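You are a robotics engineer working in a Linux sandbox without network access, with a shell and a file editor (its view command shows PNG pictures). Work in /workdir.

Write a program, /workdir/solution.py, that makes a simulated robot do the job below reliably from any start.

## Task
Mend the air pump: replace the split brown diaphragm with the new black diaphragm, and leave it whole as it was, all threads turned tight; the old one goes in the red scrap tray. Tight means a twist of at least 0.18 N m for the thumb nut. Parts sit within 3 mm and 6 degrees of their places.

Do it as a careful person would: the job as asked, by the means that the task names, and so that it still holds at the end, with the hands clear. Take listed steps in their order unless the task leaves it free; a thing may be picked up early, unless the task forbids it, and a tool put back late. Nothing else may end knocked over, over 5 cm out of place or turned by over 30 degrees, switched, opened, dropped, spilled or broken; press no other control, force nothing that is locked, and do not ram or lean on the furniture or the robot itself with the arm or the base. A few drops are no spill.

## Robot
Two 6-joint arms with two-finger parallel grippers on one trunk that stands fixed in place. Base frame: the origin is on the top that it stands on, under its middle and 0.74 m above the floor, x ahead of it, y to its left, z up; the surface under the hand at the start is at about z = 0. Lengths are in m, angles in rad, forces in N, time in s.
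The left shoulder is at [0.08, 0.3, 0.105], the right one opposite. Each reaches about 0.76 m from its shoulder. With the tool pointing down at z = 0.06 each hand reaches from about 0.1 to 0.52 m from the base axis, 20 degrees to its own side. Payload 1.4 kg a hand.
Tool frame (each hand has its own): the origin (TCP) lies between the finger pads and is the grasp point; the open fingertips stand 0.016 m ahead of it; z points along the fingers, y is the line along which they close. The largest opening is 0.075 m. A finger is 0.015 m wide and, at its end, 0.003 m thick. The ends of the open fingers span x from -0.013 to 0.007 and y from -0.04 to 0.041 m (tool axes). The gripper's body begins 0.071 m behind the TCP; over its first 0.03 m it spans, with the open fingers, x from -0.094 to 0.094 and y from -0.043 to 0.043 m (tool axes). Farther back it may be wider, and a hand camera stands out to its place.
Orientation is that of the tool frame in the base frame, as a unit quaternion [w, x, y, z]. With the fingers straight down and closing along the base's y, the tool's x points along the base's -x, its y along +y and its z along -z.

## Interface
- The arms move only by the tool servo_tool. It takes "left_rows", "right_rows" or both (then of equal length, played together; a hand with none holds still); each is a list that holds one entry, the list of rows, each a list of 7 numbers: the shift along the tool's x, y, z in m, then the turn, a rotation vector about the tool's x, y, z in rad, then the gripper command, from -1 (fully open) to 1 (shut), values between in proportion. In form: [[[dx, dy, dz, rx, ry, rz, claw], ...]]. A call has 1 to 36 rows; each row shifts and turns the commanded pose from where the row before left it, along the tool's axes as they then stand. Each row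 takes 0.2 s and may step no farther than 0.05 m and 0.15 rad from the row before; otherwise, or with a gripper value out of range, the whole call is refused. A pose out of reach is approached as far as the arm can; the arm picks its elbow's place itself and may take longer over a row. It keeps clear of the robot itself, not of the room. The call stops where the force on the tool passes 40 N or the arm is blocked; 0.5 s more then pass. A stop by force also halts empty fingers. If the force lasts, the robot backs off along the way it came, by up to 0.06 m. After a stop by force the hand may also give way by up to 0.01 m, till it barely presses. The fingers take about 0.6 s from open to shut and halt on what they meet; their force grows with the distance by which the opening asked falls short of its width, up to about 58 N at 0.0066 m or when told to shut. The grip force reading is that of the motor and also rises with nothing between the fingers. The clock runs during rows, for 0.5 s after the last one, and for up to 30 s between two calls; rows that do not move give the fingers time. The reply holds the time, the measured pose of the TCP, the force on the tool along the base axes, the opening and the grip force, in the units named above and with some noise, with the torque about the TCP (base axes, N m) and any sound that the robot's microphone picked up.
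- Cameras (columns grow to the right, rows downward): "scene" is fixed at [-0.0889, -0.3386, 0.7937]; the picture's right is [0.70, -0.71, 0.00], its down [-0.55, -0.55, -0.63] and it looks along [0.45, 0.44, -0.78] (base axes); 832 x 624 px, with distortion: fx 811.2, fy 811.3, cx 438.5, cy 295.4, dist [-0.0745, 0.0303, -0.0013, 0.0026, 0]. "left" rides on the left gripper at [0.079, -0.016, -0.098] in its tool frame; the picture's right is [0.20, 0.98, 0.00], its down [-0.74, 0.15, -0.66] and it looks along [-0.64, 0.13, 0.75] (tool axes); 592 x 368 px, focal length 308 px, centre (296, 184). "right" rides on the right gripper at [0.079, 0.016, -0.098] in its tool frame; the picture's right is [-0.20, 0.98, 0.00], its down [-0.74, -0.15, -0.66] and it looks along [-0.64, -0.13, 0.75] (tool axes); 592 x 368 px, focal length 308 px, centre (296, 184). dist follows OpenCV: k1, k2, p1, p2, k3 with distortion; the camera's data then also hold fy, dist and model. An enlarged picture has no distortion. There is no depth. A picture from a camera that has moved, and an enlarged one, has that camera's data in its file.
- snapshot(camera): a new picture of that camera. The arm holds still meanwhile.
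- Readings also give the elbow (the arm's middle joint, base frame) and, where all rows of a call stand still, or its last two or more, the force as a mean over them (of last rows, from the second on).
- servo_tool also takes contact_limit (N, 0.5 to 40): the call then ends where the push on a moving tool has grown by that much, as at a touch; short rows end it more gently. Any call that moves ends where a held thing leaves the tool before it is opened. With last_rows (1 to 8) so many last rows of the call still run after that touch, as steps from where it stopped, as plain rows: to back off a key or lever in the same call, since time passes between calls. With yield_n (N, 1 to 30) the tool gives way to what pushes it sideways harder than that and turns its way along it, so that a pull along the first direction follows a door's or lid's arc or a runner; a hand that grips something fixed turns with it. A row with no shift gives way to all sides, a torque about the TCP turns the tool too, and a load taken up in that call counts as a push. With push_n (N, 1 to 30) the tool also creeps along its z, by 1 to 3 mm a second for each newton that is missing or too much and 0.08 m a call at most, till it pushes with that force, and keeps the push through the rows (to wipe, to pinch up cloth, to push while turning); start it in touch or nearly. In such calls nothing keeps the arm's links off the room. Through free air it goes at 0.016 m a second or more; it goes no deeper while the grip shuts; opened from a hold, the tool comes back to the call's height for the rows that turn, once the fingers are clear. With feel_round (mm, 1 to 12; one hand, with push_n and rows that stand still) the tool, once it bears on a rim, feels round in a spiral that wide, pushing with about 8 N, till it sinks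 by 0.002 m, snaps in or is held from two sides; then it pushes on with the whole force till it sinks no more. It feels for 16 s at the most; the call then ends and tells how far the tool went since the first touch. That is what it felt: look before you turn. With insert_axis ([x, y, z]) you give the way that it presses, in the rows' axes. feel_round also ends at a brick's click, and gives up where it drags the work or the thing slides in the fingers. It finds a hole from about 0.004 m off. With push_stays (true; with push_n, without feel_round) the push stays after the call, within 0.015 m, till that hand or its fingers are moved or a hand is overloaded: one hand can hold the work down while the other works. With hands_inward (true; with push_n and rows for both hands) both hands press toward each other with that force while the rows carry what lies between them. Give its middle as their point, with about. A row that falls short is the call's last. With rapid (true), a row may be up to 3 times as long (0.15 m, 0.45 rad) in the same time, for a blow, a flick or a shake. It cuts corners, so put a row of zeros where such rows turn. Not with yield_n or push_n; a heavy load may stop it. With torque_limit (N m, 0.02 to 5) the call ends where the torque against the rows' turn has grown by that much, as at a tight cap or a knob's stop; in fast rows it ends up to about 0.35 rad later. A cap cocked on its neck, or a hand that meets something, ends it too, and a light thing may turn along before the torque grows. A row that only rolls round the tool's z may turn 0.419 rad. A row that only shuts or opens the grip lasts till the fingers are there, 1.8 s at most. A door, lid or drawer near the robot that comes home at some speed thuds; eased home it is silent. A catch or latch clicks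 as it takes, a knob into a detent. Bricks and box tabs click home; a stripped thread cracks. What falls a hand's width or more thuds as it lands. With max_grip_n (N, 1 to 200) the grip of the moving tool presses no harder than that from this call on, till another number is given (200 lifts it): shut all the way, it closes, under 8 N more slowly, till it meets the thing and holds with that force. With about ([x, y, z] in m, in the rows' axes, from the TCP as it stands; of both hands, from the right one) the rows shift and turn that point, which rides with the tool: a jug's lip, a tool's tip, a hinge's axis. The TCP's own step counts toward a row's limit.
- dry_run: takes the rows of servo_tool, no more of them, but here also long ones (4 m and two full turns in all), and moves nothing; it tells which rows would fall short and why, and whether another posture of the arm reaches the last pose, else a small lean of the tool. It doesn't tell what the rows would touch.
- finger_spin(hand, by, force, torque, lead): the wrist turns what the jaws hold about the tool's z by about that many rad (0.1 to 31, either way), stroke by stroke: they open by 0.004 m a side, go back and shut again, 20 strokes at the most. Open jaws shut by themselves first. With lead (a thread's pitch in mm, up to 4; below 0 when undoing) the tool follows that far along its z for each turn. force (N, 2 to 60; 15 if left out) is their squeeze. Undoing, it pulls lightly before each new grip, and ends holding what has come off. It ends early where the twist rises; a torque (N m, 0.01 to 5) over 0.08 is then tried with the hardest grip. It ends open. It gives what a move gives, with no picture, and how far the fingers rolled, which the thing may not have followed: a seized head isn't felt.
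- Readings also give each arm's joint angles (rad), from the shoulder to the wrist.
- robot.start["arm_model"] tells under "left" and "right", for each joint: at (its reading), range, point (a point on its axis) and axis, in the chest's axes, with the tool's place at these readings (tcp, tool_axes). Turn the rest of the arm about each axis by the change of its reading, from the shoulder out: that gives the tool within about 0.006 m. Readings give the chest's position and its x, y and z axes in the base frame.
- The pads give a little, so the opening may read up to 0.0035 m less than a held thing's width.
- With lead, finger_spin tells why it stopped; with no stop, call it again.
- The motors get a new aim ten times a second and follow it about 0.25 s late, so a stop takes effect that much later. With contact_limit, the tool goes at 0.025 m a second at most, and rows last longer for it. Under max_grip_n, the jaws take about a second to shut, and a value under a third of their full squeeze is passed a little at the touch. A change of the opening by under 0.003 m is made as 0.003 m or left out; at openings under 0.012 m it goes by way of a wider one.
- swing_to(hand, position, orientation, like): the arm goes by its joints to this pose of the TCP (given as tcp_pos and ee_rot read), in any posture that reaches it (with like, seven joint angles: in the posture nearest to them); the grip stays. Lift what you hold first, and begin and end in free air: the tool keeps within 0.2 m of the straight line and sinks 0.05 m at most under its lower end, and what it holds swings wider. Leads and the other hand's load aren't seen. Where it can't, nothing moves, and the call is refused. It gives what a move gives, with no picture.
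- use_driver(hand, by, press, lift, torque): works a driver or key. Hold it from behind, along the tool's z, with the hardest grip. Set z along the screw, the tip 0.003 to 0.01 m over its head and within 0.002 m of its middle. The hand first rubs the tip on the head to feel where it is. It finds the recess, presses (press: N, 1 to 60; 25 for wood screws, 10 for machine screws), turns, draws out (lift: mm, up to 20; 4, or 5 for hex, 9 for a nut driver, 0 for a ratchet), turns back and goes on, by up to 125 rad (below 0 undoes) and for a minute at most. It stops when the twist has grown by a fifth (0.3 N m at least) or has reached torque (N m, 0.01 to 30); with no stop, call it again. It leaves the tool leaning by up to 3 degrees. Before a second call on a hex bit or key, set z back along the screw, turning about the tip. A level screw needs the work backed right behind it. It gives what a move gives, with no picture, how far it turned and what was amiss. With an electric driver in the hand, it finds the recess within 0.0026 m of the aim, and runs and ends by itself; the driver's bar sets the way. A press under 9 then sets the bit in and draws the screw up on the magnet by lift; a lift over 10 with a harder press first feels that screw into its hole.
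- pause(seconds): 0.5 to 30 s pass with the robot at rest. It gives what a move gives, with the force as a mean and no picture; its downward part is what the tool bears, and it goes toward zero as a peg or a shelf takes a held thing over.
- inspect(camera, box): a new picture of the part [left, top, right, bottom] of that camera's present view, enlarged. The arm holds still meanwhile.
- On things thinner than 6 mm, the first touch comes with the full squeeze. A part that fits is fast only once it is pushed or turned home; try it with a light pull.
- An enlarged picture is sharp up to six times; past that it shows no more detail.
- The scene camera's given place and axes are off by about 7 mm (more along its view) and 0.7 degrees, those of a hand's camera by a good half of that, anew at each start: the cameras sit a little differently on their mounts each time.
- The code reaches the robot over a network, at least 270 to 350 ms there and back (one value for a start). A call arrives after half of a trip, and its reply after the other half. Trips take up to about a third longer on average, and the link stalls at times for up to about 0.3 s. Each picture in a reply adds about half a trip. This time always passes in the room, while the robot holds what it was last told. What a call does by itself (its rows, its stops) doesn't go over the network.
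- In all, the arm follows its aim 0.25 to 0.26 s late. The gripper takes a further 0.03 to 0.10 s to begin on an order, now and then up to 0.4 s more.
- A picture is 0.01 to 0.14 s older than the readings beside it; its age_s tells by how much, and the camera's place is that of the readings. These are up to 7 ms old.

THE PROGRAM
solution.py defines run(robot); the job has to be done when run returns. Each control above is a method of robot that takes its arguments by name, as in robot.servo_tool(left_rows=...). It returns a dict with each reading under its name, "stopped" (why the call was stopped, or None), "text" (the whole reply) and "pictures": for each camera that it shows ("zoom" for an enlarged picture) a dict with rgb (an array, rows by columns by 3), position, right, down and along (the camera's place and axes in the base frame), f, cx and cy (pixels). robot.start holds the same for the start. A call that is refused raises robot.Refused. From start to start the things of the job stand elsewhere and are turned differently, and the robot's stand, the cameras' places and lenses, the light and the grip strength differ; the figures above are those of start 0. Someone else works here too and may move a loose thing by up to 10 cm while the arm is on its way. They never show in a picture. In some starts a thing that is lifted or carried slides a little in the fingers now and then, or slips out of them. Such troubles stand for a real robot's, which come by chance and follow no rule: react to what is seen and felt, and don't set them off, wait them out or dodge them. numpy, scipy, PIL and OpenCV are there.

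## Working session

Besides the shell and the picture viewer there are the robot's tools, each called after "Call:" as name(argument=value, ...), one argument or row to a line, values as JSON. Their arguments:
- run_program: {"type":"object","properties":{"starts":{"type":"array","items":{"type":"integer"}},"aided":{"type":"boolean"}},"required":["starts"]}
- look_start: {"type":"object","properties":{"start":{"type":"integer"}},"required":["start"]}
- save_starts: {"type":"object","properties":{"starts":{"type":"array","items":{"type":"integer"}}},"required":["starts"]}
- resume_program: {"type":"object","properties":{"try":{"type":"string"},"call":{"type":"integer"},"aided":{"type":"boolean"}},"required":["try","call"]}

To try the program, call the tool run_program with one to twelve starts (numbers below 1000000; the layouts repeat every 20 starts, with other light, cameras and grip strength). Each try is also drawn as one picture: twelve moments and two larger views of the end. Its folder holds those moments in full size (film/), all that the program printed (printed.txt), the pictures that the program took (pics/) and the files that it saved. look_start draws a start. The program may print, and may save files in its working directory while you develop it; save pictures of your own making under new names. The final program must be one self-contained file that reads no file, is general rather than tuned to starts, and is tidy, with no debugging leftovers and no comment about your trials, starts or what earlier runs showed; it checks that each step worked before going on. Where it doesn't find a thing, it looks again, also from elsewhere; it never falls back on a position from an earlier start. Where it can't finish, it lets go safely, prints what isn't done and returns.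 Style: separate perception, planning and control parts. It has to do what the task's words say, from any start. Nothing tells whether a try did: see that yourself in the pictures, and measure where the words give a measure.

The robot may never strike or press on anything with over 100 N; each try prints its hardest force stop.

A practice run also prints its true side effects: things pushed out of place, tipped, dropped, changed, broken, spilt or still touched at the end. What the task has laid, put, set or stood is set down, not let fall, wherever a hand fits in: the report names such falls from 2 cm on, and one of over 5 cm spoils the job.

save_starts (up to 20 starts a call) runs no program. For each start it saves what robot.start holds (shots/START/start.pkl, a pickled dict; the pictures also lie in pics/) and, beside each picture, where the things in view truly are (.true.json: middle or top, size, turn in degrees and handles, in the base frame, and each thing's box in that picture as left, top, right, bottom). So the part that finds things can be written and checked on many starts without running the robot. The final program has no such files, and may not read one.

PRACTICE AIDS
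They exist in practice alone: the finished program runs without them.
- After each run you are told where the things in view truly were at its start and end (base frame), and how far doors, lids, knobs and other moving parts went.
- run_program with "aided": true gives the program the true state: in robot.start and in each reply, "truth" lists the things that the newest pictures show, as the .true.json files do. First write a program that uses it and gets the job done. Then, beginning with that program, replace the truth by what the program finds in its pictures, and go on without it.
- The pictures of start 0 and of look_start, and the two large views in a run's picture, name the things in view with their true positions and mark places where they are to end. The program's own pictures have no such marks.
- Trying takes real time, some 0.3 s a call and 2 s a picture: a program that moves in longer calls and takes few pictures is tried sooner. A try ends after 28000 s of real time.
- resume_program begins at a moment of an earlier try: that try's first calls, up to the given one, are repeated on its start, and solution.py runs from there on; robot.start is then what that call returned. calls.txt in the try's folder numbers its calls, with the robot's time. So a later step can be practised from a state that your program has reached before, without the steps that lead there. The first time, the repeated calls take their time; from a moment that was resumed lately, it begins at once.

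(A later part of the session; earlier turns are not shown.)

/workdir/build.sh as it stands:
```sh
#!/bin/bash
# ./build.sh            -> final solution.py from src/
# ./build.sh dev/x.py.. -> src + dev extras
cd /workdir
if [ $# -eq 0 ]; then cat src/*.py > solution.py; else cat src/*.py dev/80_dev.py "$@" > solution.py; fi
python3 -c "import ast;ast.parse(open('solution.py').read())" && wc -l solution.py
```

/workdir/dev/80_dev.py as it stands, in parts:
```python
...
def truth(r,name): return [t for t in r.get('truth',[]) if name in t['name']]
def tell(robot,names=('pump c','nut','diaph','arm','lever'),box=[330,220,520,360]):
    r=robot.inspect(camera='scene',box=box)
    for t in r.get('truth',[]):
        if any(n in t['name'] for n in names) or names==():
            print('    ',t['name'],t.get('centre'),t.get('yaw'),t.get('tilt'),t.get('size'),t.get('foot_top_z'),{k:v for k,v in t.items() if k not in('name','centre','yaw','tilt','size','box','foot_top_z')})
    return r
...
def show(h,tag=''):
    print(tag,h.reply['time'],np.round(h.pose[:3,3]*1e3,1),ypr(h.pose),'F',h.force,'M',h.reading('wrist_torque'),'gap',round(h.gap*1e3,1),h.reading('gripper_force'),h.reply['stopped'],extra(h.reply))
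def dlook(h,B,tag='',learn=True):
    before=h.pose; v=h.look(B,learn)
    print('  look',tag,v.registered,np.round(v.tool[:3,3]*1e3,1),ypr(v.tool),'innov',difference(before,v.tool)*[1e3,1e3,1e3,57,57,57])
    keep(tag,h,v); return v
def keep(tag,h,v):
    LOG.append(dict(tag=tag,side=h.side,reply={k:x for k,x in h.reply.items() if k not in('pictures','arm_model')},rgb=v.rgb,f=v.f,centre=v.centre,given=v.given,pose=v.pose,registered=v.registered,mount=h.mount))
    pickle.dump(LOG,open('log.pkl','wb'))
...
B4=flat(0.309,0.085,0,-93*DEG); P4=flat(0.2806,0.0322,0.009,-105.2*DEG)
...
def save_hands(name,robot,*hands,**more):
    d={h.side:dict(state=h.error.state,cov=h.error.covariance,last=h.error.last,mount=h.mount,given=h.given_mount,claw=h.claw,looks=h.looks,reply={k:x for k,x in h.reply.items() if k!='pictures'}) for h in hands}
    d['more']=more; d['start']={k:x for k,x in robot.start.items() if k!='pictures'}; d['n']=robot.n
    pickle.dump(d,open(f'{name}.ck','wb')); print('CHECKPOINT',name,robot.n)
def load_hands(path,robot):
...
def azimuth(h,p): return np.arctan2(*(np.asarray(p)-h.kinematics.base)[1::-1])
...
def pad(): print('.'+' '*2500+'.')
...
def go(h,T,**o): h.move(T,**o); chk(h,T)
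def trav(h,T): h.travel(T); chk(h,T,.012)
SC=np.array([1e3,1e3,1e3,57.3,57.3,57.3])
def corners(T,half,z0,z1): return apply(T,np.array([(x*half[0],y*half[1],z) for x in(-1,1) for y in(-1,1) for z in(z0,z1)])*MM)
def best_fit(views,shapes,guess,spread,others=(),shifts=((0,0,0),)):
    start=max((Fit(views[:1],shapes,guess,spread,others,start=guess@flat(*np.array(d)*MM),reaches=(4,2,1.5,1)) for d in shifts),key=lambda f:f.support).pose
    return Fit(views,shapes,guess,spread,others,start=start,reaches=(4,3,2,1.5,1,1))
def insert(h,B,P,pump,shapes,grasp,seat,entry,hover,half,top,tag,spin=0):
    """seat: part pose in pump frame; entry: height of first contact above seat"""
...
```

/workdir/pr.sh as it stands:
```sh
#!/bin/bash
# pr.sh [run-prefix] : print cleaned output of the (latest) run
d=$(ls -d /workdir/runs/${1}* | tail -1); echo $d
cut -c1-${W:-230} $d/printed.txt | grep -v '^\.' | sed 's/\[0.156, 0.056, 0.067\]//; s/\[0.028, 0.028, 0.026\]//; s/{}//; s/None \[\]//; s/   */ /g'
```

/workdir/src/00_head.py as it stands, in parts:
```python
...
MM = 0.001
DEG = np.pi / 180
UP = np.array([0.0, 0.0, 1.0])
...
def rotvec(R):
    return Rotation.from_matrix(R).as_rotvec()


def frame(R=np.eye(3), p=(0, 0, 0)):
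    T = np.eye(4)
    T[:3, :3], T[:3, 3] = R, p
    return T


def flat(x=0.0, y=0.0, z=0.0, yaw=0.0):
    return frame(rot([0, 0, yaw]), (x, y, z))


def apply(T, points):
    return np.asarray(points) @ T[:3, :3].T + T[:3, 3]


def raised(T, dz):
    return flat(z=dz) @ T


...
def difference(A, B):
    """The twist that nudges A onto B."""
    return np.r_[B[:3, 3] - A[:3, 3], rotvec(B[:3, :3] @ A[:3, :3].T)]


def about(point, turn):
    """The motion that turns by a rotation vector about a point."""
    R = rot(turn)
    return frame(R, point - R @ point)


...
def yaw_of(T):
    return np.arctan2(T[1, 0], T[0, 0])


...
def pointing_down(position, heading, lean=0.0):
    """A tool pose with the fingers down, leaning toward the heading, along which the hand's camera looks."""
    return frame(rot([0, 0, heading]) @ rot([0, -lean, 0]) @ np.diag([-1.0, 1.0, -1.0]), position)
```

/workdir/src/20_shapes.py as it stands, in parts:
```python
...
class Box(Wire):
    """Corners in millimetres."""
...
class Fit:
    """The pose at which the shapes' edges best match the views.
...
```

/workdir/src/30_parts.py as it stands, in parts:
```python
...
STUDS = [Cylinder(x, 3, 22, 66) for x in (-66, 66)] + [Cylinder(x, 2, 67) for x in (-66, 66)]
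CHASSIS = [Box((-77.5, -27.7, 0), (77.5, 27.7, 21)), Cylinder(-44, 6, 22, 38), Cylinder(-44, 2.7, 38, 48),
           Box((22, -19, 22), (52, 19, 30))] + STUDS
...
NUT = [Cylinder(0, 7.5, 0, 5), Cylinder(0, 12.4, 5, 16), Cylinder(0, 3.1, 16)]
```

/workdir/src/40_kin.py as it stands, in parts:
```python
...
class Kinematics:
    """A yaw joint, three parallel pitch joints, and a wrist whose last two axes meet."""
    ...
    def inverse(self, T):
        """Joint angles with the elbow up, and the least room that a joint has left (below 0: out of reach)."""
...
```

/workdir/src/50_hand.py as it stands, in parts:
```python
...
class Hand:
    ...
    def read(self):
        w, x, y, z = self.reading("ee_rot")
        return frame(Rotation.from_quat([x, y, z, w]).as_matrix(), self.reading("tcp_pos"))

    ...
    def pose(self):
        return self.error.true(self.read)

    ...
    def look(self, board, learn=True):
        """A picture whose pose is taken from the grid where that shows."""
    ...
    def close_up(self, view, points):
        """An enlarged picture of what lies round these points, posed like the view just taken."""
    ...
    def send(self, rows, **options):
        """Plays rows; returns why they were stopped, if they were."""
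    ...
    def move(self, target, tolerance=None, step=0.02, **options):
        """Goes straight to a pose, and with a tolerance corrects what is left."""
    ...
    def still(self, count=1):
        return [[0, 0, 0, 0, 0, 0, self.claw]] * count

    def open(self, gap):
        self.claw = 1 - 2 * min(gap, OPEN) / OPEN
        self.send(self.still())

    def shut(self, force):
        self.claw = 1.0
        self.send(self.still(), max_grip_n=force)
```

```bash
cd /workdir
cat > dev/e14.py <<'E'
def arc(L,centre,a,n,dz):
    P=L.pose; reads=[L.read]+[L.error.read(raised(about(centre,UP*a*u)@P,dz*u)) for u in np.linspace(0,1,n+1)[1:]]
    return [[*(inv(a)@b)[:3,3],*rotvec((inv(a)@b)[:3,:3]),L.claw] for a,b in zip(reads,reads[1:])]
def run(robot):
    robot,(L,R),more=load_hands('/workdir/runs/025_start4/coveron.ck',robot); B=B4; P=more['P']
    N=flat(.331,.209,.009); stud=apply(P,[.066,0,0]); hd=azimuth(L,stud)+95*DEG; L.open(.044)
    trav(L,pointing_down(apply(N,[0,0,.09]),hd)); v=dlook(L,B,'nut'); z=L.close_up(v,corners(N,(16,16),0,16)); keep('nutz',L,z)
    f=best_fit([v,z],NUT,N,[3*MM,3*MM,0,0,0,0]); N=f.pose; print('nut',N[:3,3]*1e3,f.support,f.sigma*SC)
    G=pointing_down(apply(N,[0,0,.0205]),hd); go(L,raised(G,.02)); v=dlook(L,B,'nut mid'); go(L,G,tolerance=.001); L.shut(30); show(L,'shut'); v=dlook(L,B,'nut gripped')
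    f=Fit([v],NUT,N,[1*MM,2*MM,0,0,0,0]); print('nut',f.pose[:3,3]*1e3,f.support,f.sigma*SC)
    grasp=inv(v.tool)@f.pose; print('grasp',grasp[:3,3]*1e3); go(L,raised(G,.085)); v=dlook(L,B,'nut held')
    seat=flat(.066,0,.064,-yaw_of(P)); trav(L,raised(P@seat,.02)@inv(grasp))
    save_hands('nutheld',robot,L,R,P=P,grasp=grasp)
    pump=CHASSIS[:1]+STUDS+[Box((-77.7,-27.9,22),(77.7,27.9,57.6))]
    P,grasp=insert(L,B,P,pump,NUT,grasp,seat,.003,.012,(15,15),16,'nut')
    tell(robot,('chassis','nut'))
    save_hands('nutin',robot,L,R,P=P,grasp=grasp)
    stud=apply(P,[.066,0,0]); S=95*DEG
    for k in range(14):
        L.send(arc(L,stud,-2*S,12,-.0006),torque_limit=.3,rapid=True); show(L,f'turned {k}'); tell(robot,('chassis','nut'))
        if L.reply['stopped']: break
        L.open(.040); L.send(arc(L,stud,2*S,9,0),rapid=True)
        G=pointing_down([*stud[:2],.073+.0205-(k+1)*.00053],hd); L.move(G); L.shut(30); save_hands(f'k{k}',robot,L,R,P=P)
    pad()
E
./build.sh dev/e14.py
```

```text
915 solution.py
```

Call:
resume_program(
  try="025_start4",
  call=490,
  aided=true,
)

```text
start 4: the program ran to its end; ended at 1005 s after 110 calls; force stops 0; side effects: ap base is still touched; picture: runs/026_start4/film.png
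truly, at the start (base frame, m): air pump chassis middle [0.281, 0.032, 0.043], turned -105.0 degrees; air pump cover middle [0.281, 0.032, 0.049], turned -105.0 degrees; new black diaphragm middle [0.191, 0.235, 0.022], turned -74.0 degrees; thumb nut middle [0.298, 0.095, 0.075], turned -105.0 degrees; thumb nut middle [0.264, -0.032, 0.075], turned -105.0 degrees; scrap top [0.238, -0.127, 0.013], turned -93.0 degrees; grey project board middle [0.309, 0.085, 0.005], turned -93.0 degrees; red scrap tray middle [0.238, -0.127, 0.02], turned -93.0 degrees; air pump leaflet middle [0.583, 0.093, 0.133], turned -90.0 degrees; orange towel middle [0.389, 0.569, 0.022], its own corners [[0.479, 0.58, 0.003], [0.396, 0.669, 0.003], [0.305, 0.68, 0.022], [0.308, 0.441, 0.005]], 30% lying open; cream laundry basket middle [0.54, -0.635, 0.045], turned 90.0 degrees; teal t-shirt middle [0.544, -0.658, 0.046], its own corners (two of the hem, then the upper outer ends) [[0.662, -0.655, 0.007], [0.533, -0.676, 0.005], [0.63, -0.528, 0.006], [0.622, -0.722, 0.005]], the middle of its top edge [0.428, -0.627, 0.007], 13% lying open
truly, at the end (base frame, m): air pump chassis middle [0.281, 0.032, 0.043], turned -105.0 degrees; air pump cover middle [0.281, 0.032, 0.049], turned -106.0 degrees; thumb nut middle [0.203, 0.047, 0.017], turned -85.0 degrees; thumb nut middle [0.332, 0.279, 0.017], turned 116.0 degrees; split brown diaphragm middle [0.242, -0.133, 0.026], turned -81.0 degrees; red scrap tray middle [0.238, -0.127, 0.02], turned -93.0 degrees; grey project board middle [0.309, 0.084, 0.005], turned -93.0 degrees; air pump leaflet middle [0.583, 0.093, 0.133], turned -90.0 degrees; folded teal t-shirt middle [0.146, -0.664, 0.009], turned -91.0 degrees; folded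 teal t-shirt middle [0.129, -0.669, 0.029], turned -89.0 degrees; cream laundry basket middle [0.54, -0.635, 0.045], turned 90.0 degrees; teal t-shirt middle [0.544, -0.658, 0.046], its own corners (two of the hem, then the upper outer ends) [[0.662, -0.655, 0.007], [0.533, -0.676, 0.005], [0.63, -0.528, 0.006], [0.622, -0.722, 0.005]], the middle of its top edge [0.428, -0.627, 0.007], 13% lying open
                                                                                                                                                                                                                                                                                                                                                                                                                                                                                                                                                                                                                                                                                                                                                                                                                                                                                                                                                                                                                                                                                                                                                                                                                                                                                                                                                                                                                                                                                                                                                                                                                                                                                                                                                                                                                                                                                                                                                                                                                                                                          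                                                                                                                                                                                                                                                                                                                                                                                                                                                                                                                        .
```

```bash
cd /workdir; ./pr.sh | grep -v '0.332, 0.279'
```

```text
/workdir/runs/026_start4
 look nut True [331.1 207.4 98.2] [36.1 -0.1 0.2] innov [-0.03 0.03 -0.04 0.16 0.05 -0.07]
nut [330.11 209.98 9. ] 0.4429173957604546 [0.05 0.05 0. 0. 0. 0. ]
 look nut mid True [331.5 209.4 52.2] [36.6 -0.2 -0.4] innov [ 0.76 -0.91 -0.03 -0.17 -0.03 -0.05]
shut 812.7 [328.8 209.5 27.3] [36.8 0.3 -0. ] F [ 0.1 -0.1 -0.6] M [-0.01 0. 0.01] gap 24.8 26.5 
 look nut gripped True [329.8 209.3 27.1] [36.8 0.2 -0.2] innov [ 1.08 -0.27 -0.19 -0.08 -0.21 -0.01]
nut [330.29 209.61 9. ] 0.6979163457388882 [0.25 0.29 0. 0. 0. 0. ]
grasp [-0.63 0.07 18.15]
 look nut held True [332.2 209.4 111.4] [36.4 0.5 0.1] innov [ 1.51 -0.5 -0.1 -0.18 0.07 0.08]
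CHECKPOINT nutheld 502
 look nut0 True [263.1 -30.9 105.8] [36.8 0. -0.2] innov [ 0.27 0.33 -0.22 -0.13 -0.08 -0.04]
 held [-0.07 0.23 -0.54 0.09 1.06 -0. ] 0.53 [0.31 0.24 0.36 0.4 0.64 0. ]
 pump [ 0.18 -0.42 0. 0. -0. -0.04] 0.68 576 [0.05 0.06 0. 0. 0. 0.08]
 OFF [ 0.89 0.73 14.1 0.22 0.95 0.08]
 look nut1 True [263.2 -31.1 100.9] [36.9 -0.1 -1. ] innov [ 1.35 -0.24 0.12 -0.31 -0.06 0.07]
 held [-0.01 -0.03 -0.07 0. 0.03 -0. ] 0.82 [0.23 0.18 0.32 0.17 0.54 0. ]
 pump [ 0.03 -0.14 0. 0. 0. -0.14] 0.75 301 [0.15 0.12 0. 0. 0. 0.12]
 OFF [ 1.18 0.34 9.13 -0.35 0.35 0.18]
 look nut2 True [262.2 -33. 99.8] [36.5 -0.4 -1.3] innov [ 0.83 -0.57 -0.06 -0.08 -0.09 -0. ]
 held [ 0.02 -0.03 -0.04 0. 0.04 -0. ] 0.73 [0.24 0.18 0.32 0.17 0.55 0. ]
 pump [ 0.02 -0.1 -0. 0. 0. -0.14] 0.75 296 [0.15 0.12 0. 0. 0. 0.12]
 OFF [ 0.4 -1.61 7.98 -0.38 -0.03 -0.26]
 pre [ 0.06 0.78 1.14 0.14 -0.13 -0.14]
 pre [-0.12 0.73 3.95 0.06 0.09 0.21]
 pre [ 0.39 -0.51 4.27 -0.04 -0.31 -0.04]
 in [ 0.38 -0.46 3.13 0.06 0.09 0.1 ] [0.2 0.3 0.7] []
 in [ 0.85 -0.93 2.28 -0.23 -0.13 0.21] [ 0.7 -1.3 2.8] []
 air pump chassis [0.281, 0.032, 0.043] -106.0 0 [0.009, 0.076] 
 thumb nut [0.264, -0.033, 0.084] 88.0 2 [0.026, 0.026, 0.016] [0.076, 0.093] 
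CHECKPOINT nutin 516
turned 0 836.8 [264.8 -27.1 94.2] [-152.9 -0.3 -0.9] F [-1. 3.5 0.2] M [-0.05 0. 0.09] gap 24.8 26.7 
 air pump chassis [0.281, 0.032, 0.043] -106.0 0 [0.009, 0.076] 
 thumb nut [0.266, -0.027, 0.084] -102.0 1 [0.026, 0.026, 0.016] [0.076, 0.092] 
CHECKPOINT k0 522
turned 1 848.6 [262.1 -30.2 92.8] [-152.6 -0.2 -0.3] F [ 2.1 -4.5 1.4] M [0.01 0.01 0.03] gap 0.0 42.7 
 air pump chassis [0.281, 0.032, 0.043] -106.0 0 [0.009, 0.076] 
 thumb nut [0.203, 0.047, 0.017] -85.0 0 [0.026, 0.026, 0.016] [0.009, 0.025] 
CHECKPOINT k1 528
turned 2 860.3 [264.1 -32. 92.7] [-152.5 -0.2 -0.7] F [-0.6 -0.9 -0.6] M [ 0.02 -0.01 0.06] gap 0.0 32.2 
 air pump chassis [0.281, 0.032, 0.043] -106.0 0 [0.009, 0.076] 
 thumb nut [0.203, 0.047, 0.017] -85.0 0 [0.026, 0.026, 0.016] [0.009, 0.025] 
CHECKPOINT k2 534
turned 3 871.7 [262.3 -32.2 92.8] [-152.8 0. -0.2] F [-1.3 3.2 -1.5] M [-0.06 0.05 0.04] gap 0.0 32.2 
 air pump chassis [0.281, 0.032, 0.043] -106.0 0 [0.009, 0.076] 
 thumb nut [0.203, 0.047, 0.017] -85.0 0 [0.026, 0.026, 0.016] [0.009, 0.025] 
CHECKPOINT k3 540
turned 4 883.1 [264.3 -33.9 93.3] [-152.9 0.3 0.1] F [ 2.3 -2.8 0.5] M [-0.09 0.06 0.06] gap 0.0 28.6 
 air pump chassis [0.281, 0.032, 0.043] -106.0 0 [0.009, 0.076] 
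 thumb nut [0.203, 0.047, 0.017] -85.0 0 [0.026, 0.026, 0.016] [0.009, 0.025] 
CHECKPOINT k4 546
turned 5 894.9 [264.1 -29.9 92.4] [-152.9 -0.1 0.1] F [-3.3 6.1 -2. ] M [ 0.01 -0.07 0.05] gap 0.0 32.3 
 air pump chassis [0.281, 0.032, 0.043] -106.0 0 [0.009, 0.076] 
 thumb nut [0.203, 0.047, 0.017] -85.0 0 [0.026, 0.026, 0.016] [0.009, 0.025] 
CHECKPOINT k5 552
turned 6 906.9 [264.8 -32.6 92.9] [-153.2 0.8 0.8] F [ 1.9 -4. 2.1] M [-0.01 -0.02 0.07] gap 0.0 32.2 
 air pump chassis [0.281, 0.032, 0.043] -105.0 0 [0.009, 0.076] 
 thumb nut [0.203, 0.047, 0.017] -85.0 0 [0.026, 0.026, 0.016] [0.009, 0.025] 
CHECKPOINT k6 558
turned 7 918.9 [264.7 -33.7 92.8] [-152.9 0.1 0.3] F [ 2.2 -4. 2.8] M [-0.01 0.01 0.04] gap 0.0 31.5 
 air pump chassis [0.281, 0.032, 0.043] -105.0 0 [0.009, 0.076] 
 thumb nut [0.203, 0.047, 0.017] -85.0 0 [0.026, 0.026, 0.016] [0.009, 0.025] 
CHECKPOINT k7 564
turned 8 930.7 [262.8 -31.5 91.3] [-152.6 0.3 -0.2] F [ 2.6 -7.3 2.5] M [ 0.05 -0.02 0.13] gap 5.3 30.4 
 air pump chassis [0.281, 0.032, 0.043] -105.0 0 [0.009, 0.076] 
 thumb nut [0.203, 0.047, 0.017] -85.0 0 [0.026, 0.026, 0.016] [0.009, 0.025] 
CHECKPOINT k8 570
turned 9 943.8 [264.6 -30.3 90.5] [-152.7 0.1 -0.1] F [ 2.4 -4.1 2.9] M [-0.03 -0.07 0.12] gap 5.3 30.1 
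 air pump chassis [0.281, 0.032, 0.043] -105.0 0 [0.009, 0.076] 
 thumb nut [0.203, 0.047, 0.017] -85.0 0 [0.026, 0.026, 0.016] [0.009, 0.025] 
CHECKPOINT k9 576
turned 10 956.8 [262.6 -31.6 90. ] [-152.6 -0.1 -0. ] F [ 3.8 -6.1 2. ] M [0.03 0.08 0.15] gap 5.3 30.6 
 air pump chassis [0.281, 0.032, 0.043] -105.0 0 [0.009, 0.076] 
 thumb nut [0.203, 0.047, 0.017] -85.0 0 [0.026, 0.026, 0.016] [0.009, 0.025] 
CHECKPOINT k10 582
turned 11 969.8 [262.3 -31.6 88.7] [-152.4 0.1 0. ] F [ 2.4 -3.8 2. ] M [0.04 0.03 0.13] gap 5.3 30.8 
 air pump chassis [0.281, 0.032, 0.043] -105.0 0 [0.009, 0.076] 
 thumb nut [0.203, 0.047, 0.017] -85.0 0 [0.026, 0.026, 0.016] [0.009, 0.025] 
CHECKPOINT k11 588
turned 12 983.1 [262.9 -31.1 88.2] [-152.6 -0.5 -0.1] F [ 0. 2.2 -0.2] M [-0.02 -0.06 0.09] gap 5.3 30.5 
 air pump chassis [0.281, 0.032, 0.043] -105.0 0 [0.009, 0.076] 
 thumb nut [0.203, 0.047, 0.017] -85.0 0 [0.026, 0.026, 0.016] [0.009, 0.025] 
CHECKPOINT k12 594
turned 13 996.4 [262. -31.7 88.6] [-152.4 0. 0.2] F [ 2.5 -5.5 3.4] M [0.04 0.05 0.1 ] gap 5.3 29.9 
 air pump chassis [0.281, 0.032, 0.043] -105.0 0 [0.009, 0.076] 
 thumb nut [0.203, 0.047, 0.017] -85.0 0 [0.026, 0.026, 0.016] [0.009, 0.025] 
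CHECKPOINT k13 600
```

```bash
cd /workdir
cat > dev/e15.py <<'E'
def arc(L,centre,a,n,dz):
    P=L.pose; reads=[L.read]+[L.error.read(raised(about(centre,UP*a*u)@P,dz*u)) for u in np.linspace(0,1,n+1)[1:]]
    return [[*(inv(a)@b)[:3,3],*rotvec((inv(a)@b)[:3,:3]),L.claw] for a,b in zip(reads,reads[1:])]
def run(robot):
    robot,(L,R),more=load_hands('/workdir/runs/026_start4/nutin.ck',robot); B=B4; P=more['P']; grasp=more['grasp']
    stud=apply(P,[.066,0,0]); hd=azimuth(L,stud)+95*DEG; S=95*DEG; print('stud',stud)
    L.send(L.still(10),push_n=8,feel_round=4); show(L,'felt'); tell(robot,('chassis','nut')); L.send(L.still(3)); show(L,'rest'); v=dlook(L,B,'in')
    if (L.pose@grasp)[2,3]>.0745: return pad()
    save_hands('nutin',robot,L,R,P=P,grasp=grasp)
    for k in range(14):
        L.send(arc(L,stud,-2*S,12,-.0006),torque_limit=.3,rapid=True); show(L,f'turned {k}'); r=tell(robot,('chassis','nut'))
        if L.reply['stopped'] or L.gap<.02: break
        L.open(.040); L.send(arc(L,stud,2*S,9,0),rapid=True)
        G=pointing_down([*stud[:2],.073+.0205-(k+1)*.00053],hd); L.move(G); L.shut(30); save_hands(f'k{k}',robot,L,R,P=P)
    pad()
E
./build.sh dev/e15.py
```

```text
906 solution.py
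```

Call:
resume_program(
  try="026_start4",
  call=516,
  aided=true,
)

```text
start 4: the program ran to its end; ended at 854 s after 4 calls; force stops 0; side effects: ap nut0 is still touched; picture: runs/027_start4/film.png
truly, at the start (base frame, m): air pump chassis middle [0.281, 0.032, 0.043], turned -105.0 degrees; air pump cover middle [0.281, 0.032, 0.049], turned -105.0 degrees; new black diaphragm middle [0.191, 0.235, 0.022], turned -74.0 degrees; thumb nut middle [0.298, 0.095, 0.075], turned -105.0 degrees; thumb nut middle [0.264, -0.032, 0.075], turned -105.0 degrees; scrap top [0.238, -0.127, 0.013], turned -93.0 degrees; grey project board middle [0.309, 0.085, 0.005], turned -93.0 degrees; red scrap tray middle [0.238, -0.127, 0.02], turned -93.0 degrees; air pump leaflet middle [0.583, 0.093, 0.133], turned -90.0 degrees; orange towel middle [0.389, 0.569, 0.022], its own corners [[0.479, 0.58, 0.003], [0.396, 0.669, 0.003], [0.305, 0.68, 0.022], [0.308, 0.441, 0.005]], 30% lying open; cream laundry basket middle [0.54, -0.635, 0.045], turned 90.0 degrees; teal t-shirt middle [0.544, -0.658, 0.046], its own corners (two of the hem, then the upper outer ends) [[0.662, -0.655, 0.007], [0.533, -0.676, 0.005], [0.63, -0.528, 0.006], [0.622, -0.722, 0.005]], the middle of its top edge [0.428, -0.627, 0.007], 13% lying open
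truly, at the end (base frame, m): air pump chassis middle [0.281, 0.032, 0.043], turned -105.0 degrees; air pump cover middle [0.281, 0.032, 0.049], turned -106.0 degrees; thumb nut middle [0.264, -0.034, 0.084], turned 86.0 degrees; thumb nut middle [0.332, 0.279, 0.017], turned 116.0 degrees; split brown diaphragm middle [0.242, -0.133, 0.026], turned -81.0 degrees; red scrap tray middle [0.238, -0.127, 0.02], turned -93.0 degrees; grey project board middle [0.309, 0.084, 0.005], turned -93.0 degrees; air pump leaflet middle [0.583, 0.093, 0.133], turned -90.0 degrees; folded teal t-shirt middle [0.146, -0.664, 0.009], turned -91.0 degrees; folded teal t-shirt middle [0.129, -0.669, 0.029], turned -89.0 degrees; cream laundry basket middle [0.54, -0.635, 0.045], turned 90.0 degrees; teal t-shirt middle [0.544, -0.658, 0.046], its own corners (two of the hem, then the upper outer ends) [[0.662, -0.655, 0.007], [0.533, -0.676, 0.005], [0.63, -0.528, 0.006], [0.622, -0.722, 0.005]], the middle of its top edge [0.428, -0.627, 0.007], 13% lying open
                                                                                                                                                                                                                                                                                                                                                                                                                                                                                                                                                                                                                                                                                                                                                                                                                                                                                                                                                                                                                                                                                                                                                                                                                                                                                                                                                                                        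                                                                                                                                                                                                                                                                                                                                                                                                                                                                                                                                                                                                                                                                                                                                                                                                                                                                                                                                                                                                                                                                                                                                                                                                          .
```

```bash
cd /workdir; W=400 ./pr.sh | grep -v '0.332, 0.279'
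```

```text
/workdir/runs/027_start4
stud [ 0.26 -0.03 0.01]
felt 851.0 [263.3 -32.8 92.5] [37.2 2.9 -3.7] F [ 0.3 1.3 10.6] M [ 0.01 0.11 -0.03] gap 24.5 26.5 None ['the left tool went since the first touch: [0.0007, -0.0004, -0.0003]']
 air pump chassis [0.281, 0.032, 0.043] -105.0 0 [0.009, 0.076] 
 thumb nut [0.264, -0.034, 0.084] 86.0 4 [0.026, 0.026, 0.016] [0.075, 0.093] 
rest 853.0 [263.4 -32.8 92.5] [37.2 2.9 -3.7] F [ 0.1 0.7 10.5] M [0.01 0.1 0. ] gap 24.5 26.4 
 look in True [263.6 -33.2 93.9] [37.2 3.3 -4. ] innov [ 0.19 -0.49 1.4 -0.48 0.13 0. ]
```

```bash
cd /workdir; cat > t24.py <<'E'
exec(open('off.py').read())
rec=pickle.load(open('runs/024_start4/rec.pkl','rb'))
d=pickle.load(open('runs/023_start4/leveron.ck','rb'))
k=Kinematics(d['start']['arm_model']['left'],frame(np.array(d['start']["chest axes"]).T,d['start']["chest position"]))
np.set_printoptions(precision=1,suppress=True,linewidth=200)
q0=k.inverse(rec[0][1])[0]
for tag,aim,read,F,M,q in rec:
    qa=k.inverse(aim)[0]; qr=k.inverse(read)[0]
    print(f'{tag:9s}',(aim[:3,3]-rec[0][1][:3,3])*1e3,(read[:3,3]-aim[:3,3])*1e3,'aim',(qa-q0)*1e3,'read',(qr-q0)*1e3)
print(q0,k.axes,k.points)
E
python3 t24.py
```

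```text
still     [0. 0. 0.] [0.2 0.1 0. ] aim [0. 0. 0. 0. 0. 0.] read [-0.6  0.1 -0.2  0.1  0.  -0.6]
still     [0. 0. 0.] [0.2 0.1 0. ] aim [0. 0. 0. 0. 0. 0.] read [-0.6  0.1 -0.2  0.1  0.  -0.6]
still     [0. 0. 0.] [0.3 0.1 0.1] aim [0. 0. 0. 0. 0. 0.] read [-0.8  0.4 -1.   0.6  0.  -0.8]
still     [0. 0. 0.] [0.3 0.  0.1] aim [0. 0. 0. 0. 0. 0.] read [-0.6  0.7 -1.5  0.7  0.  -0.6]
still     [0. 0. 0.] [0.3 0.  0.1] aim [0. 0. 0. 0. 0. 0.] read [-0.6  0.7 -1.5  0.7  0.  -0.6]
long      [0. 0. 0.] [0.3 0.  0.2] aim [0. 0. 0. 0. 0. 0.] read [-0.6 -1.3  0.8 -1.5  0.1 -0.6]
long      [0. 0. 0.] [0.4 0.  0.3] aim [0. 0. 0. 0. 0. 0.] read [-0.7 -1.2  0.3 -1.1  0.1 -2.3]
long      [0. 0. 0.] [0.4 0.  0.4] aim [0. 0. 0. 0. 0. 0.] read [-0.7 -1.2 -0.1 -0.7  0.1 -2.3]
step      [0.7 0.  0. ] [0.5 0.6 1.4] aim [-1.5  1.7 -2.5  0.8  0.  -1.5] read [-3.4 -1.  -4.3  3.4  0.2 -3.4]
step      [1.4 0.  0. ] [-0.6  0.1  1.7] aim [-3.   3.4 -5.   1.6  0.1 -3. ] read [-1.7 -0.4 -6.4  4.9  0.2 -3.3]
step      [2.1 0.  0. ] [-0.1 -0.7  3. ] aim [-4.5  5.1 -7.5  2.4  0.1 -4.5] read [ -3.1  -0.4 -12.4   4.8   0.5  -3. ]
step      [2.8 0.  0. ] [ 0.  -0.3  2.7] aim [ -6.    6.8 -10.    3.3   0.2  -6. ] read [ -5.4   0.1 -11.9   3.9   0.5  -5.3]
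step      [2.1 0.  0. ] [ 0.7 -0.3  2.7] aim [-4.5  5.1 -7.5  2.4  0.1 -4.5] read [ -5.4   0.1 -11.9   3.9   0.5  -5.3]
step      [1.4 0.  0. ] [ 0.5 -0.6  2.5] aim [-3.   3.4 -5.   1.6  0.1 -3. ] read [ -2.8   0.6 -11.6   5.1   0.4  -5.6]
step      [0.7 0.  0. ] [ 1.5 -0.3  2.7] aim [-1.5  1.7 -2.5  0.8  0.  -1.5] read [-4.1 -1.4 -9.8  3.2  0.5 -4. ]
step      [0. 0. 0.] [ 1.6 -0.3  2.6] aim [0. 0. 0. 0. 0. 0.] read [-3.5 -1.3 -9.5  4.8 -1.6 -6.3]
step      [-0.7  0.   0. ] [ 1.5 -0.1  2.5] aim [ 1.5 -1.7  2.5 -0.8 -0.   1.5] read [-1.2 -3.9 -5.1  3.   0.4 -4. ]
step      [-1.4  0.   0. ] [1.  0.5 2.4] aim [ 3.  -3.4  4.9 -1.6 -0.1  3. ] read [ -0.3 -13.1   8.   -4.9  -1.5  -3. ]
step      [-2.1  0.   0. ] [1.  0.4 2.6] aim [ 4.5 -5.1  7.4 -2.4 -0.1  4.5] read [  2.2 -12.3   6.5  -2.2   0.4  -0.6]
step      [-2.8  0.   0. ] [1.5 0.4 2.1] aim [ 6.  -6.7  9.8 -3.2 -0.2  6. ] read [  2.8 -13.2   9.8  -4.6   0.4  -2.7]
step      [-2.1  0.   0. ] [1.  0.5 2.1] aim [ 4.5 -5.1  7.4 -2.4 -0.1  4.5] read [  1.1 -10.7   6.3  -1.6  -1.7  -1.7]
step      [-1.4  0.   0. ] [0.6 0.7 2.1] aim [ 3.  -3.4  4.9 -1.6 -0.1  3. ] read [  0.2 -10.7   6.2  -1.6  -1.7  -2.6]
step      [-0.7  0.   0. ] [0.3 1.2 2.2] aim [ 1.5 -1.7  2.5 -0.8 -0.   1.5] read [ -1.6 -11.1   6.4  -1.4  -1.7  -1.6]
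step      [0. 0. 0.] [-0.4  0.4  3. ] aim [0. 0. 0. 0. 0. 0.] read [  0.5 -12.2   4.5  -2.4   0.5   0.6]
step      [0.  0.7 0. ] [0.3 0.  2.8] aim [-1.  -2.5  3.6 -1.1  0.  -1. ] read [ -1.5 -11.5   4.4  -2.8   0.5  -1.4]
step      [0.  1.4 0. ] [ 0.1 -0.8  2.8] aim [-2.  -4.9  7.2 -2.2  0.1 -2. ] read [ -0.9 -11.7   4.6  -2.9   0.5  -0.8]
step      [0.  2.1 0. ] [ 0.5 -0.5  2. ] aim [-3.1 -7.4 10.8 -3.3  0.1 -3.1] read [ -3.3 -12.3   8.9  -4.6   0.5  -3.2]
step      [0.  2.8 0. ] [ 0.5 -1.2  2. ] aim [-4.1 -9.8 14.3 -4.4  0.1 -4.1] read [ -4.2 -10.3   6.1  -1.8  -1.6  -4.1]
step      [0.  2.1 0. ] [ 0.5 -0.4  2. ] aim [-3.1 -7.4 10.8 -3.3  0.1 -3.1] read [ -4.3 -10.7   6.6  -1.9  -1.6  -4.3]
step      [0.  1.4 0. ] [0.3 0.1 2. ] aim [-2.  -4.9  7.2 -2.2  0.1 -2. ] read [ -3.6 -10.5   6.3  -1.9  -1.6  -3.6]
step      [0.  0.7 0. ] [0.3 0.8 2. ] aim [-1.  -2.5  3.6 -1.1  0.  -1. ] read [ -3.6 -10.5   6.3  -1.9  -1.6  -3.6]
step      [0. 0. 0.] [0.1 0.7 2.6] aim [0. 0. 0. 0. 0. 0.] read [ -0.8 -12.4   6.5  -4.    0.6  -3.5]
step      [ 0.  -0.7  0. ] [0.8 0.3 4.3] aim [ 1.   2.5 -3.6  1.1 -0.   1. ] read [ -1.4 -12.8  -0.7  -2.5  -1.1  -4.1]
step      [ 0.  -1.4  0. ] [0.8 1.  4.3] aim [ 2.   5.  -7.3  2.3 -0.1  2. ] read [ -1.4 -12.8  -0.7  -2.5  -1.1  -4.1]
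step      [ 0.  -2.1  0. ] [1.1 0.6 4.4] aim [  3.1   7.4 -10.9   3.4  -0.1   3. ] read [-0.5 -8.2 -7.8 -0.1 -1.2 -3.2]
step      [ 0.  -2.8  0. ] [0.7 0.5 4.3] aim [  4.1   9.9 -14.6   4.6  -0.1   4.1] read [ 1.7 -6.5 -9.8  0.3 -1.2 -2.6]
step      [ 0.  -2.1  0. ] [ 1.5 -0.1  4.4] aim [  3.1   7.4 -10.9   3.4  -0.1   3. ] read [ -0.3  -4.7 -12.9   1.5  -1.2  -3. ]
step      [ 0.  -1.4  0. ] [ 1.4 -0.8  4.3] aim [ 2.   5.  -7.3  2.3 -0.1  2. ] read [ -0.1  -5.  -12.1   1.   -1.2  -2.8]
step      [ 0.  -0.7  0. ] [ 1.1 -0.3  3.2] aim [ 1.   2.5 -3.6  1.1 -0.   1. ] read [-0.5 -3.9 -8.3  2.2  0.5 -3.2]
step      [0. 0. 0.] [ 0.8 -0.8  2.6] aim [0. 0. 0. 0. 0. 0.] read [-1.  -5.5 -3.8 -0.7 -1.4 -3.7]
step      [0.  0.  0.7] [ 1.1 -0.5  1.8] aim [ 0.   0.1 -2.9  2.8  0.   0. ] read [-2.1 -5.9 -2.9 -1.3 -1.4 -4.8]
step      [0.  0.  1.4] [ 0.8 -0.3  1.5] aim [ 0.   0.2 -5.8  5.6  0.   0. ] read [-0.9 -5.1 -5.1  2.2  0.5 -3.6]
step      [0.  0.  2.1] [ 0.1 -0.7  1.7] aim [ 0.   0.3 -8.8  8.5  0.   0. ] read [  0.4  -3.5 -11.    8.5  -1.7  -4. ]
step      [0.  0.  2.8] [ 0.8 -0.3  1.6] aim [  0.    0.4 -11.7  11.3   0.    0. ] read [-1.7 -7.  -8.8  5.8 -1.4 -4.4]
step      [0.  0.  2.1] [ 0.9 -0.3  2.3] aim [ 0.   0.3 -8.8  8.5  0.   0. ] read [-1.9 -6.7 -9.2  5.9 -1.4 -4.7]
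step      [0.  0.  1.4] [0.7 0.  2.4] aim [ 0.   0.2 -5.8  5.6  0.   0. ] read [-1.9 -8.4 -4.4  2.7 -1.4 -4.7]
step      [0.  0.  0.7] [0.7 0.  3.1] aim [ 0.   0.1 -2.9  2.8  0.   0. ] read [-1.9 -8.4 -4.4  2.7 -1.4 -4.7]
step      [0. 0. 0.] [ 0.4 -0.2  2.8] aim [0. 0. 0. 0. 0. 0.] read [-0.9 -8.8  0.2 -1.4 -1.4 -5.2]
step      [ 0.   0.  -0.7] [ 0.5 -0.1  3.5] aim [ 0.  -0.1  2.9 -2.8  0.   0. ] read [-1.4 -8.7  0.  -1.4 -1.4 -4.1]
step      [ 0.   0.  -1.4] [0.7 0.2 2.6] aim [ 0.  -0.2  5.8 -5.6  0.   0. ] read [-2.2 -9.5  7.6 -8.1 -1.4 -5. ]
step      [ 0.   0.  -2.1] [ 0.3 -0.3  3.1] aim [ 0.  -0.2  8.7 -8.4  0.   0. ] read [-0.6 -8.8  7.3 -8.6 -1.4 -3.4]
step      [ 0.   0.  -2.8] [ 0.6 -0.3  3.8] aim [  0.   -0.3  11.5 -11.2   0.    0. ] read [-0.4 -7.9  6.3 -8.3  0.5 -3.1]
step      [ 0.   0.  -2.1] [ 0.6 -0.3  3. ] aim [ 0.  -0.2  8.7 -8.4  0.   0. ] read [-0.4 -8.   6.7 -8.7  0.5 -3.1]
step      [ 0.   0.  -1.4] [ 0.  -0.4  2.6] aim [ 0.  -0.2  5.8 -5.6  0.   0. ] read [ 0.4 -9.5  7.5 -8.1 -1.4 -5.2]
step      [ 0.   0.  -0.7] [ 0.7 -0.1  1.4] aim [ 0.  -0.1  2.9 -2.8  0.   0. ] read [-1.8 -8.5  8.1 -9.6 -1.4 -4.5]
step      [0. 0. 0.] [0.5 0.7 1.3] aim [0. 0. 0. 0. 0. 0.] read [-2.6 -7.7  5.  -3.3 -1.6 -5.4]
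up        [ 0.  0. 12.] [0.6 0.3 1.8] aim [  0.    2.8 -51.8  49.    0.    0. ] read [ -2.1  -9.1 -43.4  40.4  -1.3  -4.8]
down slow [0. 0. 0.] [ 0.6 -0.1  3.7] aim [0. 0. 0. 0. 0. 0.] read [-1.6 -6.3 -6.8  5.1 -1.5 -4.4]
wait      [0. 0. 0.] [ 0.6 -0.1  3.7] aim [0. 0. 0. 0. 0. 0.] read [-1.6 -6.3 -6.8  5.1 -1.5 -4.4]
up        [ 0.  0. 12.] [0.5 0.1 2.5] aim [  0.    2.8 -51.8  49.    0.    0. ] read [ -1.6  -8.4 -47.2  43.5  -1.3  -4.3]
down slow [0. 0. 0.] [0.6 0.  2.9] aim [0. 0. 0. 0. 0. 0.] read [-1.7 -8.8 -0.2 -1.  -1.4 -4.5]
wait      [0. 0. 0.] [0.6 0.  2.9] aim [0. 0. 0. 0. 0. 0.] read [-1.7 -8.8 -0.2 -1.  -1.4 -4.5]
up        [ 0.  0. 12.] [ 0.7 -0.2  3.4] aim [  0.    2.8 -51.8  49.    0.    0. ] read [ -1.6  -8.5 -50.8  45.3  -1.2  -4.3]
down slow [0. 0. 0.] [0.6 0.1 3.8] aim [0. 0. 0. 0. 0. 0.] read [ -1.8 -11.   -0.8  -0.2  -1.3  -4.5]
wait      [0. 0. 0.] [0.6 0.1 3.8] aim [0. 0. 0. 0. 0. 0.] read [ -1.8 -11.   -0.8  -0.2  -1.3  -4.5]
[ 1.   0.5  1.3  1.4  1.6 -0.9] [[ 0.  0. -1.]
 [ 0.  1.  0.]
 [ 0.  1.  0.]
 [ 0.  1.  0.]
 [ 1. -0. -0.]
 [ 0.  0.  1.]] [[0.1 0.3 0.1]
 [0.1 0.3 0.1]
 [0.2 0.3 0.3]
 [0.4 0.3 0.4]
 [0.5 0.3 0.3]
 [0.4 0.3 0.2]]
```

```bash
cd /workdir
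cat > dev/e16.py <<'E'
def shifts(L,steps):
    R=L.read[:3,:3]; return L.send([[*(R.T@s),0,0,0,L.claw] for s in steps])
def run(robot):
    robot,(L,R),more=load_hands('/workdir/runs/026_start4/nutheld.ck',robot); B=B4; P=more['P']; grasp=more['grasp']
    seat=flat(.066,0,.064,-yaw_of(P)); pump=CHASSIS[:1]+STUDS+[Box((-77.7,-27.9,22),(77.7,27.9,57.6))]
    def at(dz): return raised(P@seat,dz)@inv(grasp)
    go(L,at(.016),tolerance=.001); v=dlook(L,B,'hover'); held=v.tool@grasp
    z=L.close_up(v,np.r_[corners(held,(15,15),0,16),corners(P@seat,(8,8),-8,0)]); keep('hz',L,z)
    f=Fit([v,z],NUT,held,[2*MM,.7*MM,2*MM,.01,.05,0]); grasp=inv(v.tool)@f.pose; p=Fit([v,z],pump,P,[1.5*MM,1.5*MM,0,0,0,.01],[(NUT,f.pose)]); P=p.pose
    print('grasp',difference(frame(np.diag([-1.,1,-1])),grasp)*SC,f.support,'stud',(P@seat)[:3,3]*1e3,p.support)
    rng=np.random.default_rng(1); rec=[]
    def off(): return ((L.pose@grasp)[:3,3]-(P@seat)[:3,3])
    for trial in range(12):
        want=np.r_[np.array([np.cos(trial*2.4),np.sin(trial*2.4)])*(0,0,.5,.5,.7,.7,.9,.9,1.1,1.1,1.4,1.4)[trial]*MM,.0065]
        for i in range(5):
            e=want-off()
            if i and norm(e[:2])<.0003 and abs(e[2])<.0015: break
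            shifts(L,[(e*[1,1,0]+UP*(.006+max(e[2],0)))/2]*2+[UP*(min(e[2],0)-.006)/6]*6); a=off(); v=L.look(B)
            print('  peck',np.round(e*1e3,1),'->',np.round((a-want)*1e3,1),'look',np.round(((v.tool@grasp)[:3,3]-(P@seat)[:3,3]-want)*1e3,1))
        a=off(); shifts(L,[-UP*(a[2]+.002)/8]*8); b=off(); v=L.look(B,False); r=robot.inspect(camera='scene',box=[330,220,520,360])
        print('TRY',np.round(a*1e3,1),np.round(b*1e3,1),np.round(((v.tool@grasp)[:3,3]-(P@seat)[:3,3])*1e3,1),L.force,[(t['centre'],t['tilt']) for t in truth(r,'nut')])
        shifts(L,[UP*.002]*5)
    pad()
E
./build.sh dev/e16.py
```

```text
914 solution.py
```

Call:
resume_program(
  try="026_start4",
  call=502,
  aided=true,
)

```text
start 4: the program ran to its end; ended at 1050 s after 151 calls; force stops 0; side effects: ap nut0 is still touched; picture: runs/028_start4/film.png
truly, at the start (base frame, m): air pump chassis middle [0.281, 0.032, 0.043], turned -105.0 degrees; air pump cover middle [0.281, 0.032, 0.049], turned -105.0 degrees; new black diaphragm middle [0.191, 0.235, 0.022], turned -74.0 degrees; thumb nut middle [0.298, 0.095, 0.075], turned -105.0 degrees; thumb nut middle [0.264, -0.032, 0.075], turned -105.0 degrees; scrap top [0.238, -0.127, 0.013], turned -93.0 degrees; grey project board middle [0.309, 0.085, 0.005], turned -93.0 degrees; red scrap tray middle [0.238, -0.127, 0.02], turned -93.0 degrees; air pump leaflet middle [0.583, 0.093, 0.133], turned -90.0 degrees; orange towel middle [0.389, 0.569, 0.022], its own corners [[0.479, 0.58, 0.003], [0.396, 0.669, 0.003], [0.305, 0.68, 0.022], [0.308, 0.441, 0.005]], 30% lying open; cream laundry basket middle [0.54, -0.635, 0.045], turned 90.0 degrees; teal t-shirt middle [0.544, -0.658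, 0.046], its own corners (two of the hem, then the upper outer ends) [[0.662, -0.655, 0.007], [0.533, -0.676, 0.005], [0.63, -0.528, 0.006], [0.622, -0.722, 0.005]], the middle of its top edge [0.428, -0.627, 0.007], 13% lying open
truly, at the end (base frame, m): air pump chassis middle [0.28, 0.032, 0.043], turned -106.0 degrees; air pump cover middle [0.28, 0.032, 0.049], turned -106.0 degrees; thumb nut middle [0.263, -0.03, 0.087], turned 84.0 degrees; thumb nut middle [0.332, 0.279, 0.017], turned 116.0 degrees; split brown diaphragm middle [0.242, -0.133, 0.026], turned -81.0 degrees; red scrap tray middle [0.238, -0.127, 0.02], turned -93.0 degrees; grey project board middle [0.309, 0.084, 0.005], turned -93.0 degrees; air pump leaflet middle [0.583, 0.093, 0.133], turned -90.0 degrees; folded teal t-shirt middle [0.146, -0.664, 0.009], turned -91.0 degrees; folded teal t-shirt middle [0.129, -0.669, 0.029], turned -89.0 degrees; cream laundry basket middle [0.54, -0.635, 0.045], turned 90.0 degrees; teal t-shirt middle [0.544, -0.658, 0.046], its own corners (two of the hem, then the upper outer ends) [[0.662, -0.655, 0.007], [0.533, -0.676, 0.005], [0.63, -0.528, 0.006], [0.622, -0.722, 0.005]], the middle of its top edge [0.428, -0.627, 0.007], 13% lying open
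                                                                                                                                                                                                                                                                                                                                                                                                                                                                                                                                                                                                                                                                                                                                                                                                                                                                                                                                                                                                                                                                                                                                                                                                                                                                                                                                                                                                                                                                                                                                                                                                                                                                                                                                                                                                                                                                                                                                                                                                                                                                                                                                                                                                                                                                                                                                                                                                                                                                                                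                                                                                                  .
```

```bash
cd /workdir; W=400 ./pr.sh | grep -v '0.332, 0.279'
```

```text
/workdir/runs/028_start4
 look hover True [263.1 -30.8 105.6] [36.9 0. -0.1] innov [ 0.17 -0.16 -0.98 -0.09 -0.09 -0.07]
grasp [-0.43 0.06 18.29 -0.58 0.66 36.77] 0.4409635578538907 stud [262.33 -31.15 73. ] 0.6906878561179399
 peck [-0.3 -1.4 -8.4] -> [ 0.3 -0.1 2. ] look [ 1.8 -0.2 1.9]
 peck [-0.8 -0.2 -2.3] -> [ 0.5 -0.1 0. ] look [ 1.9 -0.5 -0.2]
 peck [-1.1 -0.3 0.1] -> [ 0.2 0.4 -0.4] look [ 1. -0.2 -0.8]
 peck [-0.4 -0.1 0.6] -> [-0.1 0.6 -0.8] look [ 0.3 -0.2 -0.6]
 peck [ 0.2 -0.5 0.8] -> [ 0. -0.1 1.2] look [ 0.6 -0.7 1.5]
 peck [-0. -0.3 0.9] -> [-0.3 0.5 1.7] look [0.4 0.1 1.9]
 peck [ 0.1 -0.6 -1.7] -> [-0.2 0.2 -0.2] look [ 0.7 -0.3 0.4]
 peck [-0.7 -0.2 0.8] -> [-1.1 0.6 1.4] look [-0.4 0.5 1.4]
 peck [ 0.9 -0.9 -1.5] -> [-0.1 -0. 1.2] look [ 0.1 -0.5 1.1]
 peck [ 0.2 0.3 -1.4] -> [-0.3 1.3 -1.2] look [-0.6 0.4 -1.5]
 peck [ 0.9 -1.1 1.5] -> [-0.1 -0.9 1.9] look [ 0.7 -1.2 2. ]
 peck [ 0.1 0.9 -1.8] -> [-0.1 -0.2 -1.3] look [ 0.1 -0.5 -1.2]
 peck [-0.5 1.3 -0.4] -> [-1.3 1.2 0.6] look [-0.8 0.7 0.4]
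 peck [ 1.4 -1. -0.5] -> [-0.4 -0.4 1.9] look [ 0.4 -0.6 2.1]
 peck [ 0.1 0.4 -1.9] -> [ 0.2 0.3 -0.2] look [ 0.2 -0.2 0. ]
 peck [-0.1 -0.3 2.4] -> [0.8 0.7 2.6] look [0.7 0.3 2.4]
 peck [-1. -0.9 -2.5] -> [-0.7 -0.3 -0.1] look [0.7 0.3 0.1]
 peck [ 0.4 -0.5 -1.2] -> [0.5 0.6 2.5] look [-0. -0.2 2.5]
 peck [-0.2 -0.6 -2.6] -> [-0.4 -0.4 -0.1] look [-0.1 -0.4 -0.5]
 peck [ 0.2 0.3 -0. ] -> [-0.4 0.2 -0.5] look [-0.4 -0.1 -0.4]
 peck [0.6 0.1 0.6] -> [ 0.1 -0.1 0.1] look [ 0.1 -0.3 0.1]
 peck [-0. 0.8 1.2] -> [ 0. -0.5 1.3] look [ 0.2 -0.6 1.5]
 peck [ 0. 0.6 -1.4] -> [-0.3 0.5 -0.4] look [-0.3 0.1 -0.5]
 peck [0.7 0. 0.5] -> [ 0.5 -0.3 1.9] look [ 0.5 -0.2 2.2]
 peck [-0.6 0.2 -2. ] -> [-0.1 -0.3 -0.7] look [ 0.4 0. -0.5]
 peck [ 0.9 -2.5 -0.6] -> [1. 0.2 3.5] look [1.5 0.2 3.6]
 peck [-1.5 -0.7 -3.6] -> [-0.8 0.4 -1.6] look [-0.3 0.1 -1.7]
 peck [ 0.6 -0.3 1.7] -> [-0.5 -0.7 1. ] look [-0.4 -0.9 1. ]
 peck [ 0.5 0.9 -1. ] -> [-0.1 -0.7 -0.8] look [-0.5 -0.9 -0.7]
 peck [0.7 0.9 0.7] -> [-0.6 1.2 -0.4] look [-0.5 0.7 -0.6]
 peck [2.6 0.5 4.5] -> [0.7 0.8 5.9] look [0.7 0.4 6. ]
 peck [-0.6 -0.8 -6. ] -> [-0.2 -0.8 0.6] look [1. 0. 0.4]
 peck [-0.5 0.4 -0.6] -> [ 0.6 0.6 -1. ] look [ 0.7 0.5 -1.1]
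 peck [-0.6 -0.3 1.3] -> [-0.1 0.1 -0.6] look [ 0.4 0.6 -0.6]
 peck [-0.5 -0.6 0.6] -> [0.1 0.3 0.4] look [-0. 0.6 -0.1]
 peck [-2. -0.6 -1.5] -> [0.4 0.1 0.5] look [ 0.2 -0.2 0.8]
 peck [-0.3 0.1 -0.3] -> [-0.7 -0.2 -0.2] look [-0.6 -0.1 0.1]
 peck [ 0.8 -0. -0.1] -> [-0.3 0.2 -0.3] look [-0.6 -0.1 -0.3]
 peck [ 0.7 -0.1 0.4] -> [-0.3 0.5 0.5] look [-0.5 -0.2 0.5]
 peck [ 0.8 0.1 -0.8] -> [ 0.5 -0.7 1.5] look [ 0.2 -0.9 1.3]
 peck [ 1.2 -1.2 3.4] -> [-0.1 -0. 4.6] look [-0.1 0. 4.4]
 peck [ 0.2 0.1 -4.4] -> [-0.3 0.4 0.3] look [0.2 0.5 0.3]
 peck [ 0.1 -0.5 -0.3] -> [-0.4 0.6 -1. ] look [ 0.2 0.5 -1. ]
 peck [ 0. -1. 1.] -> [ 0.2 -0.1 -0.2] look [ 0.6 -0.1 -0.4]
 peck [-0.5 -0.1 0.2] -> [ 0.2 0.7 -1.6] look [ 0.2 0.4 -1.5]
 peck [ 0.1 1.6 -1.5] -> [-0.4 -1. 0.3] look [-0.6 -1.4 0.5]
 peck [ 0.8 1.4 -0.6] -> [-0.6 -0. 0.1] look [-0.6 -0.3 -0. ]
 peck [ 0.7 0.1 -0.1] -> [0.8 0.4 0.8] look [-0.1 0.1 0.4]
 peck [-0.4 0.1 -0.6] -> [-0.4 -0.1 -0.5] look [-0. 0.3 -0.5]
 peck [ 0.3 -0.3 0.3] -> [-0.4 -0.1 0. ] look [ 0.2 0.2 -0.2]
```

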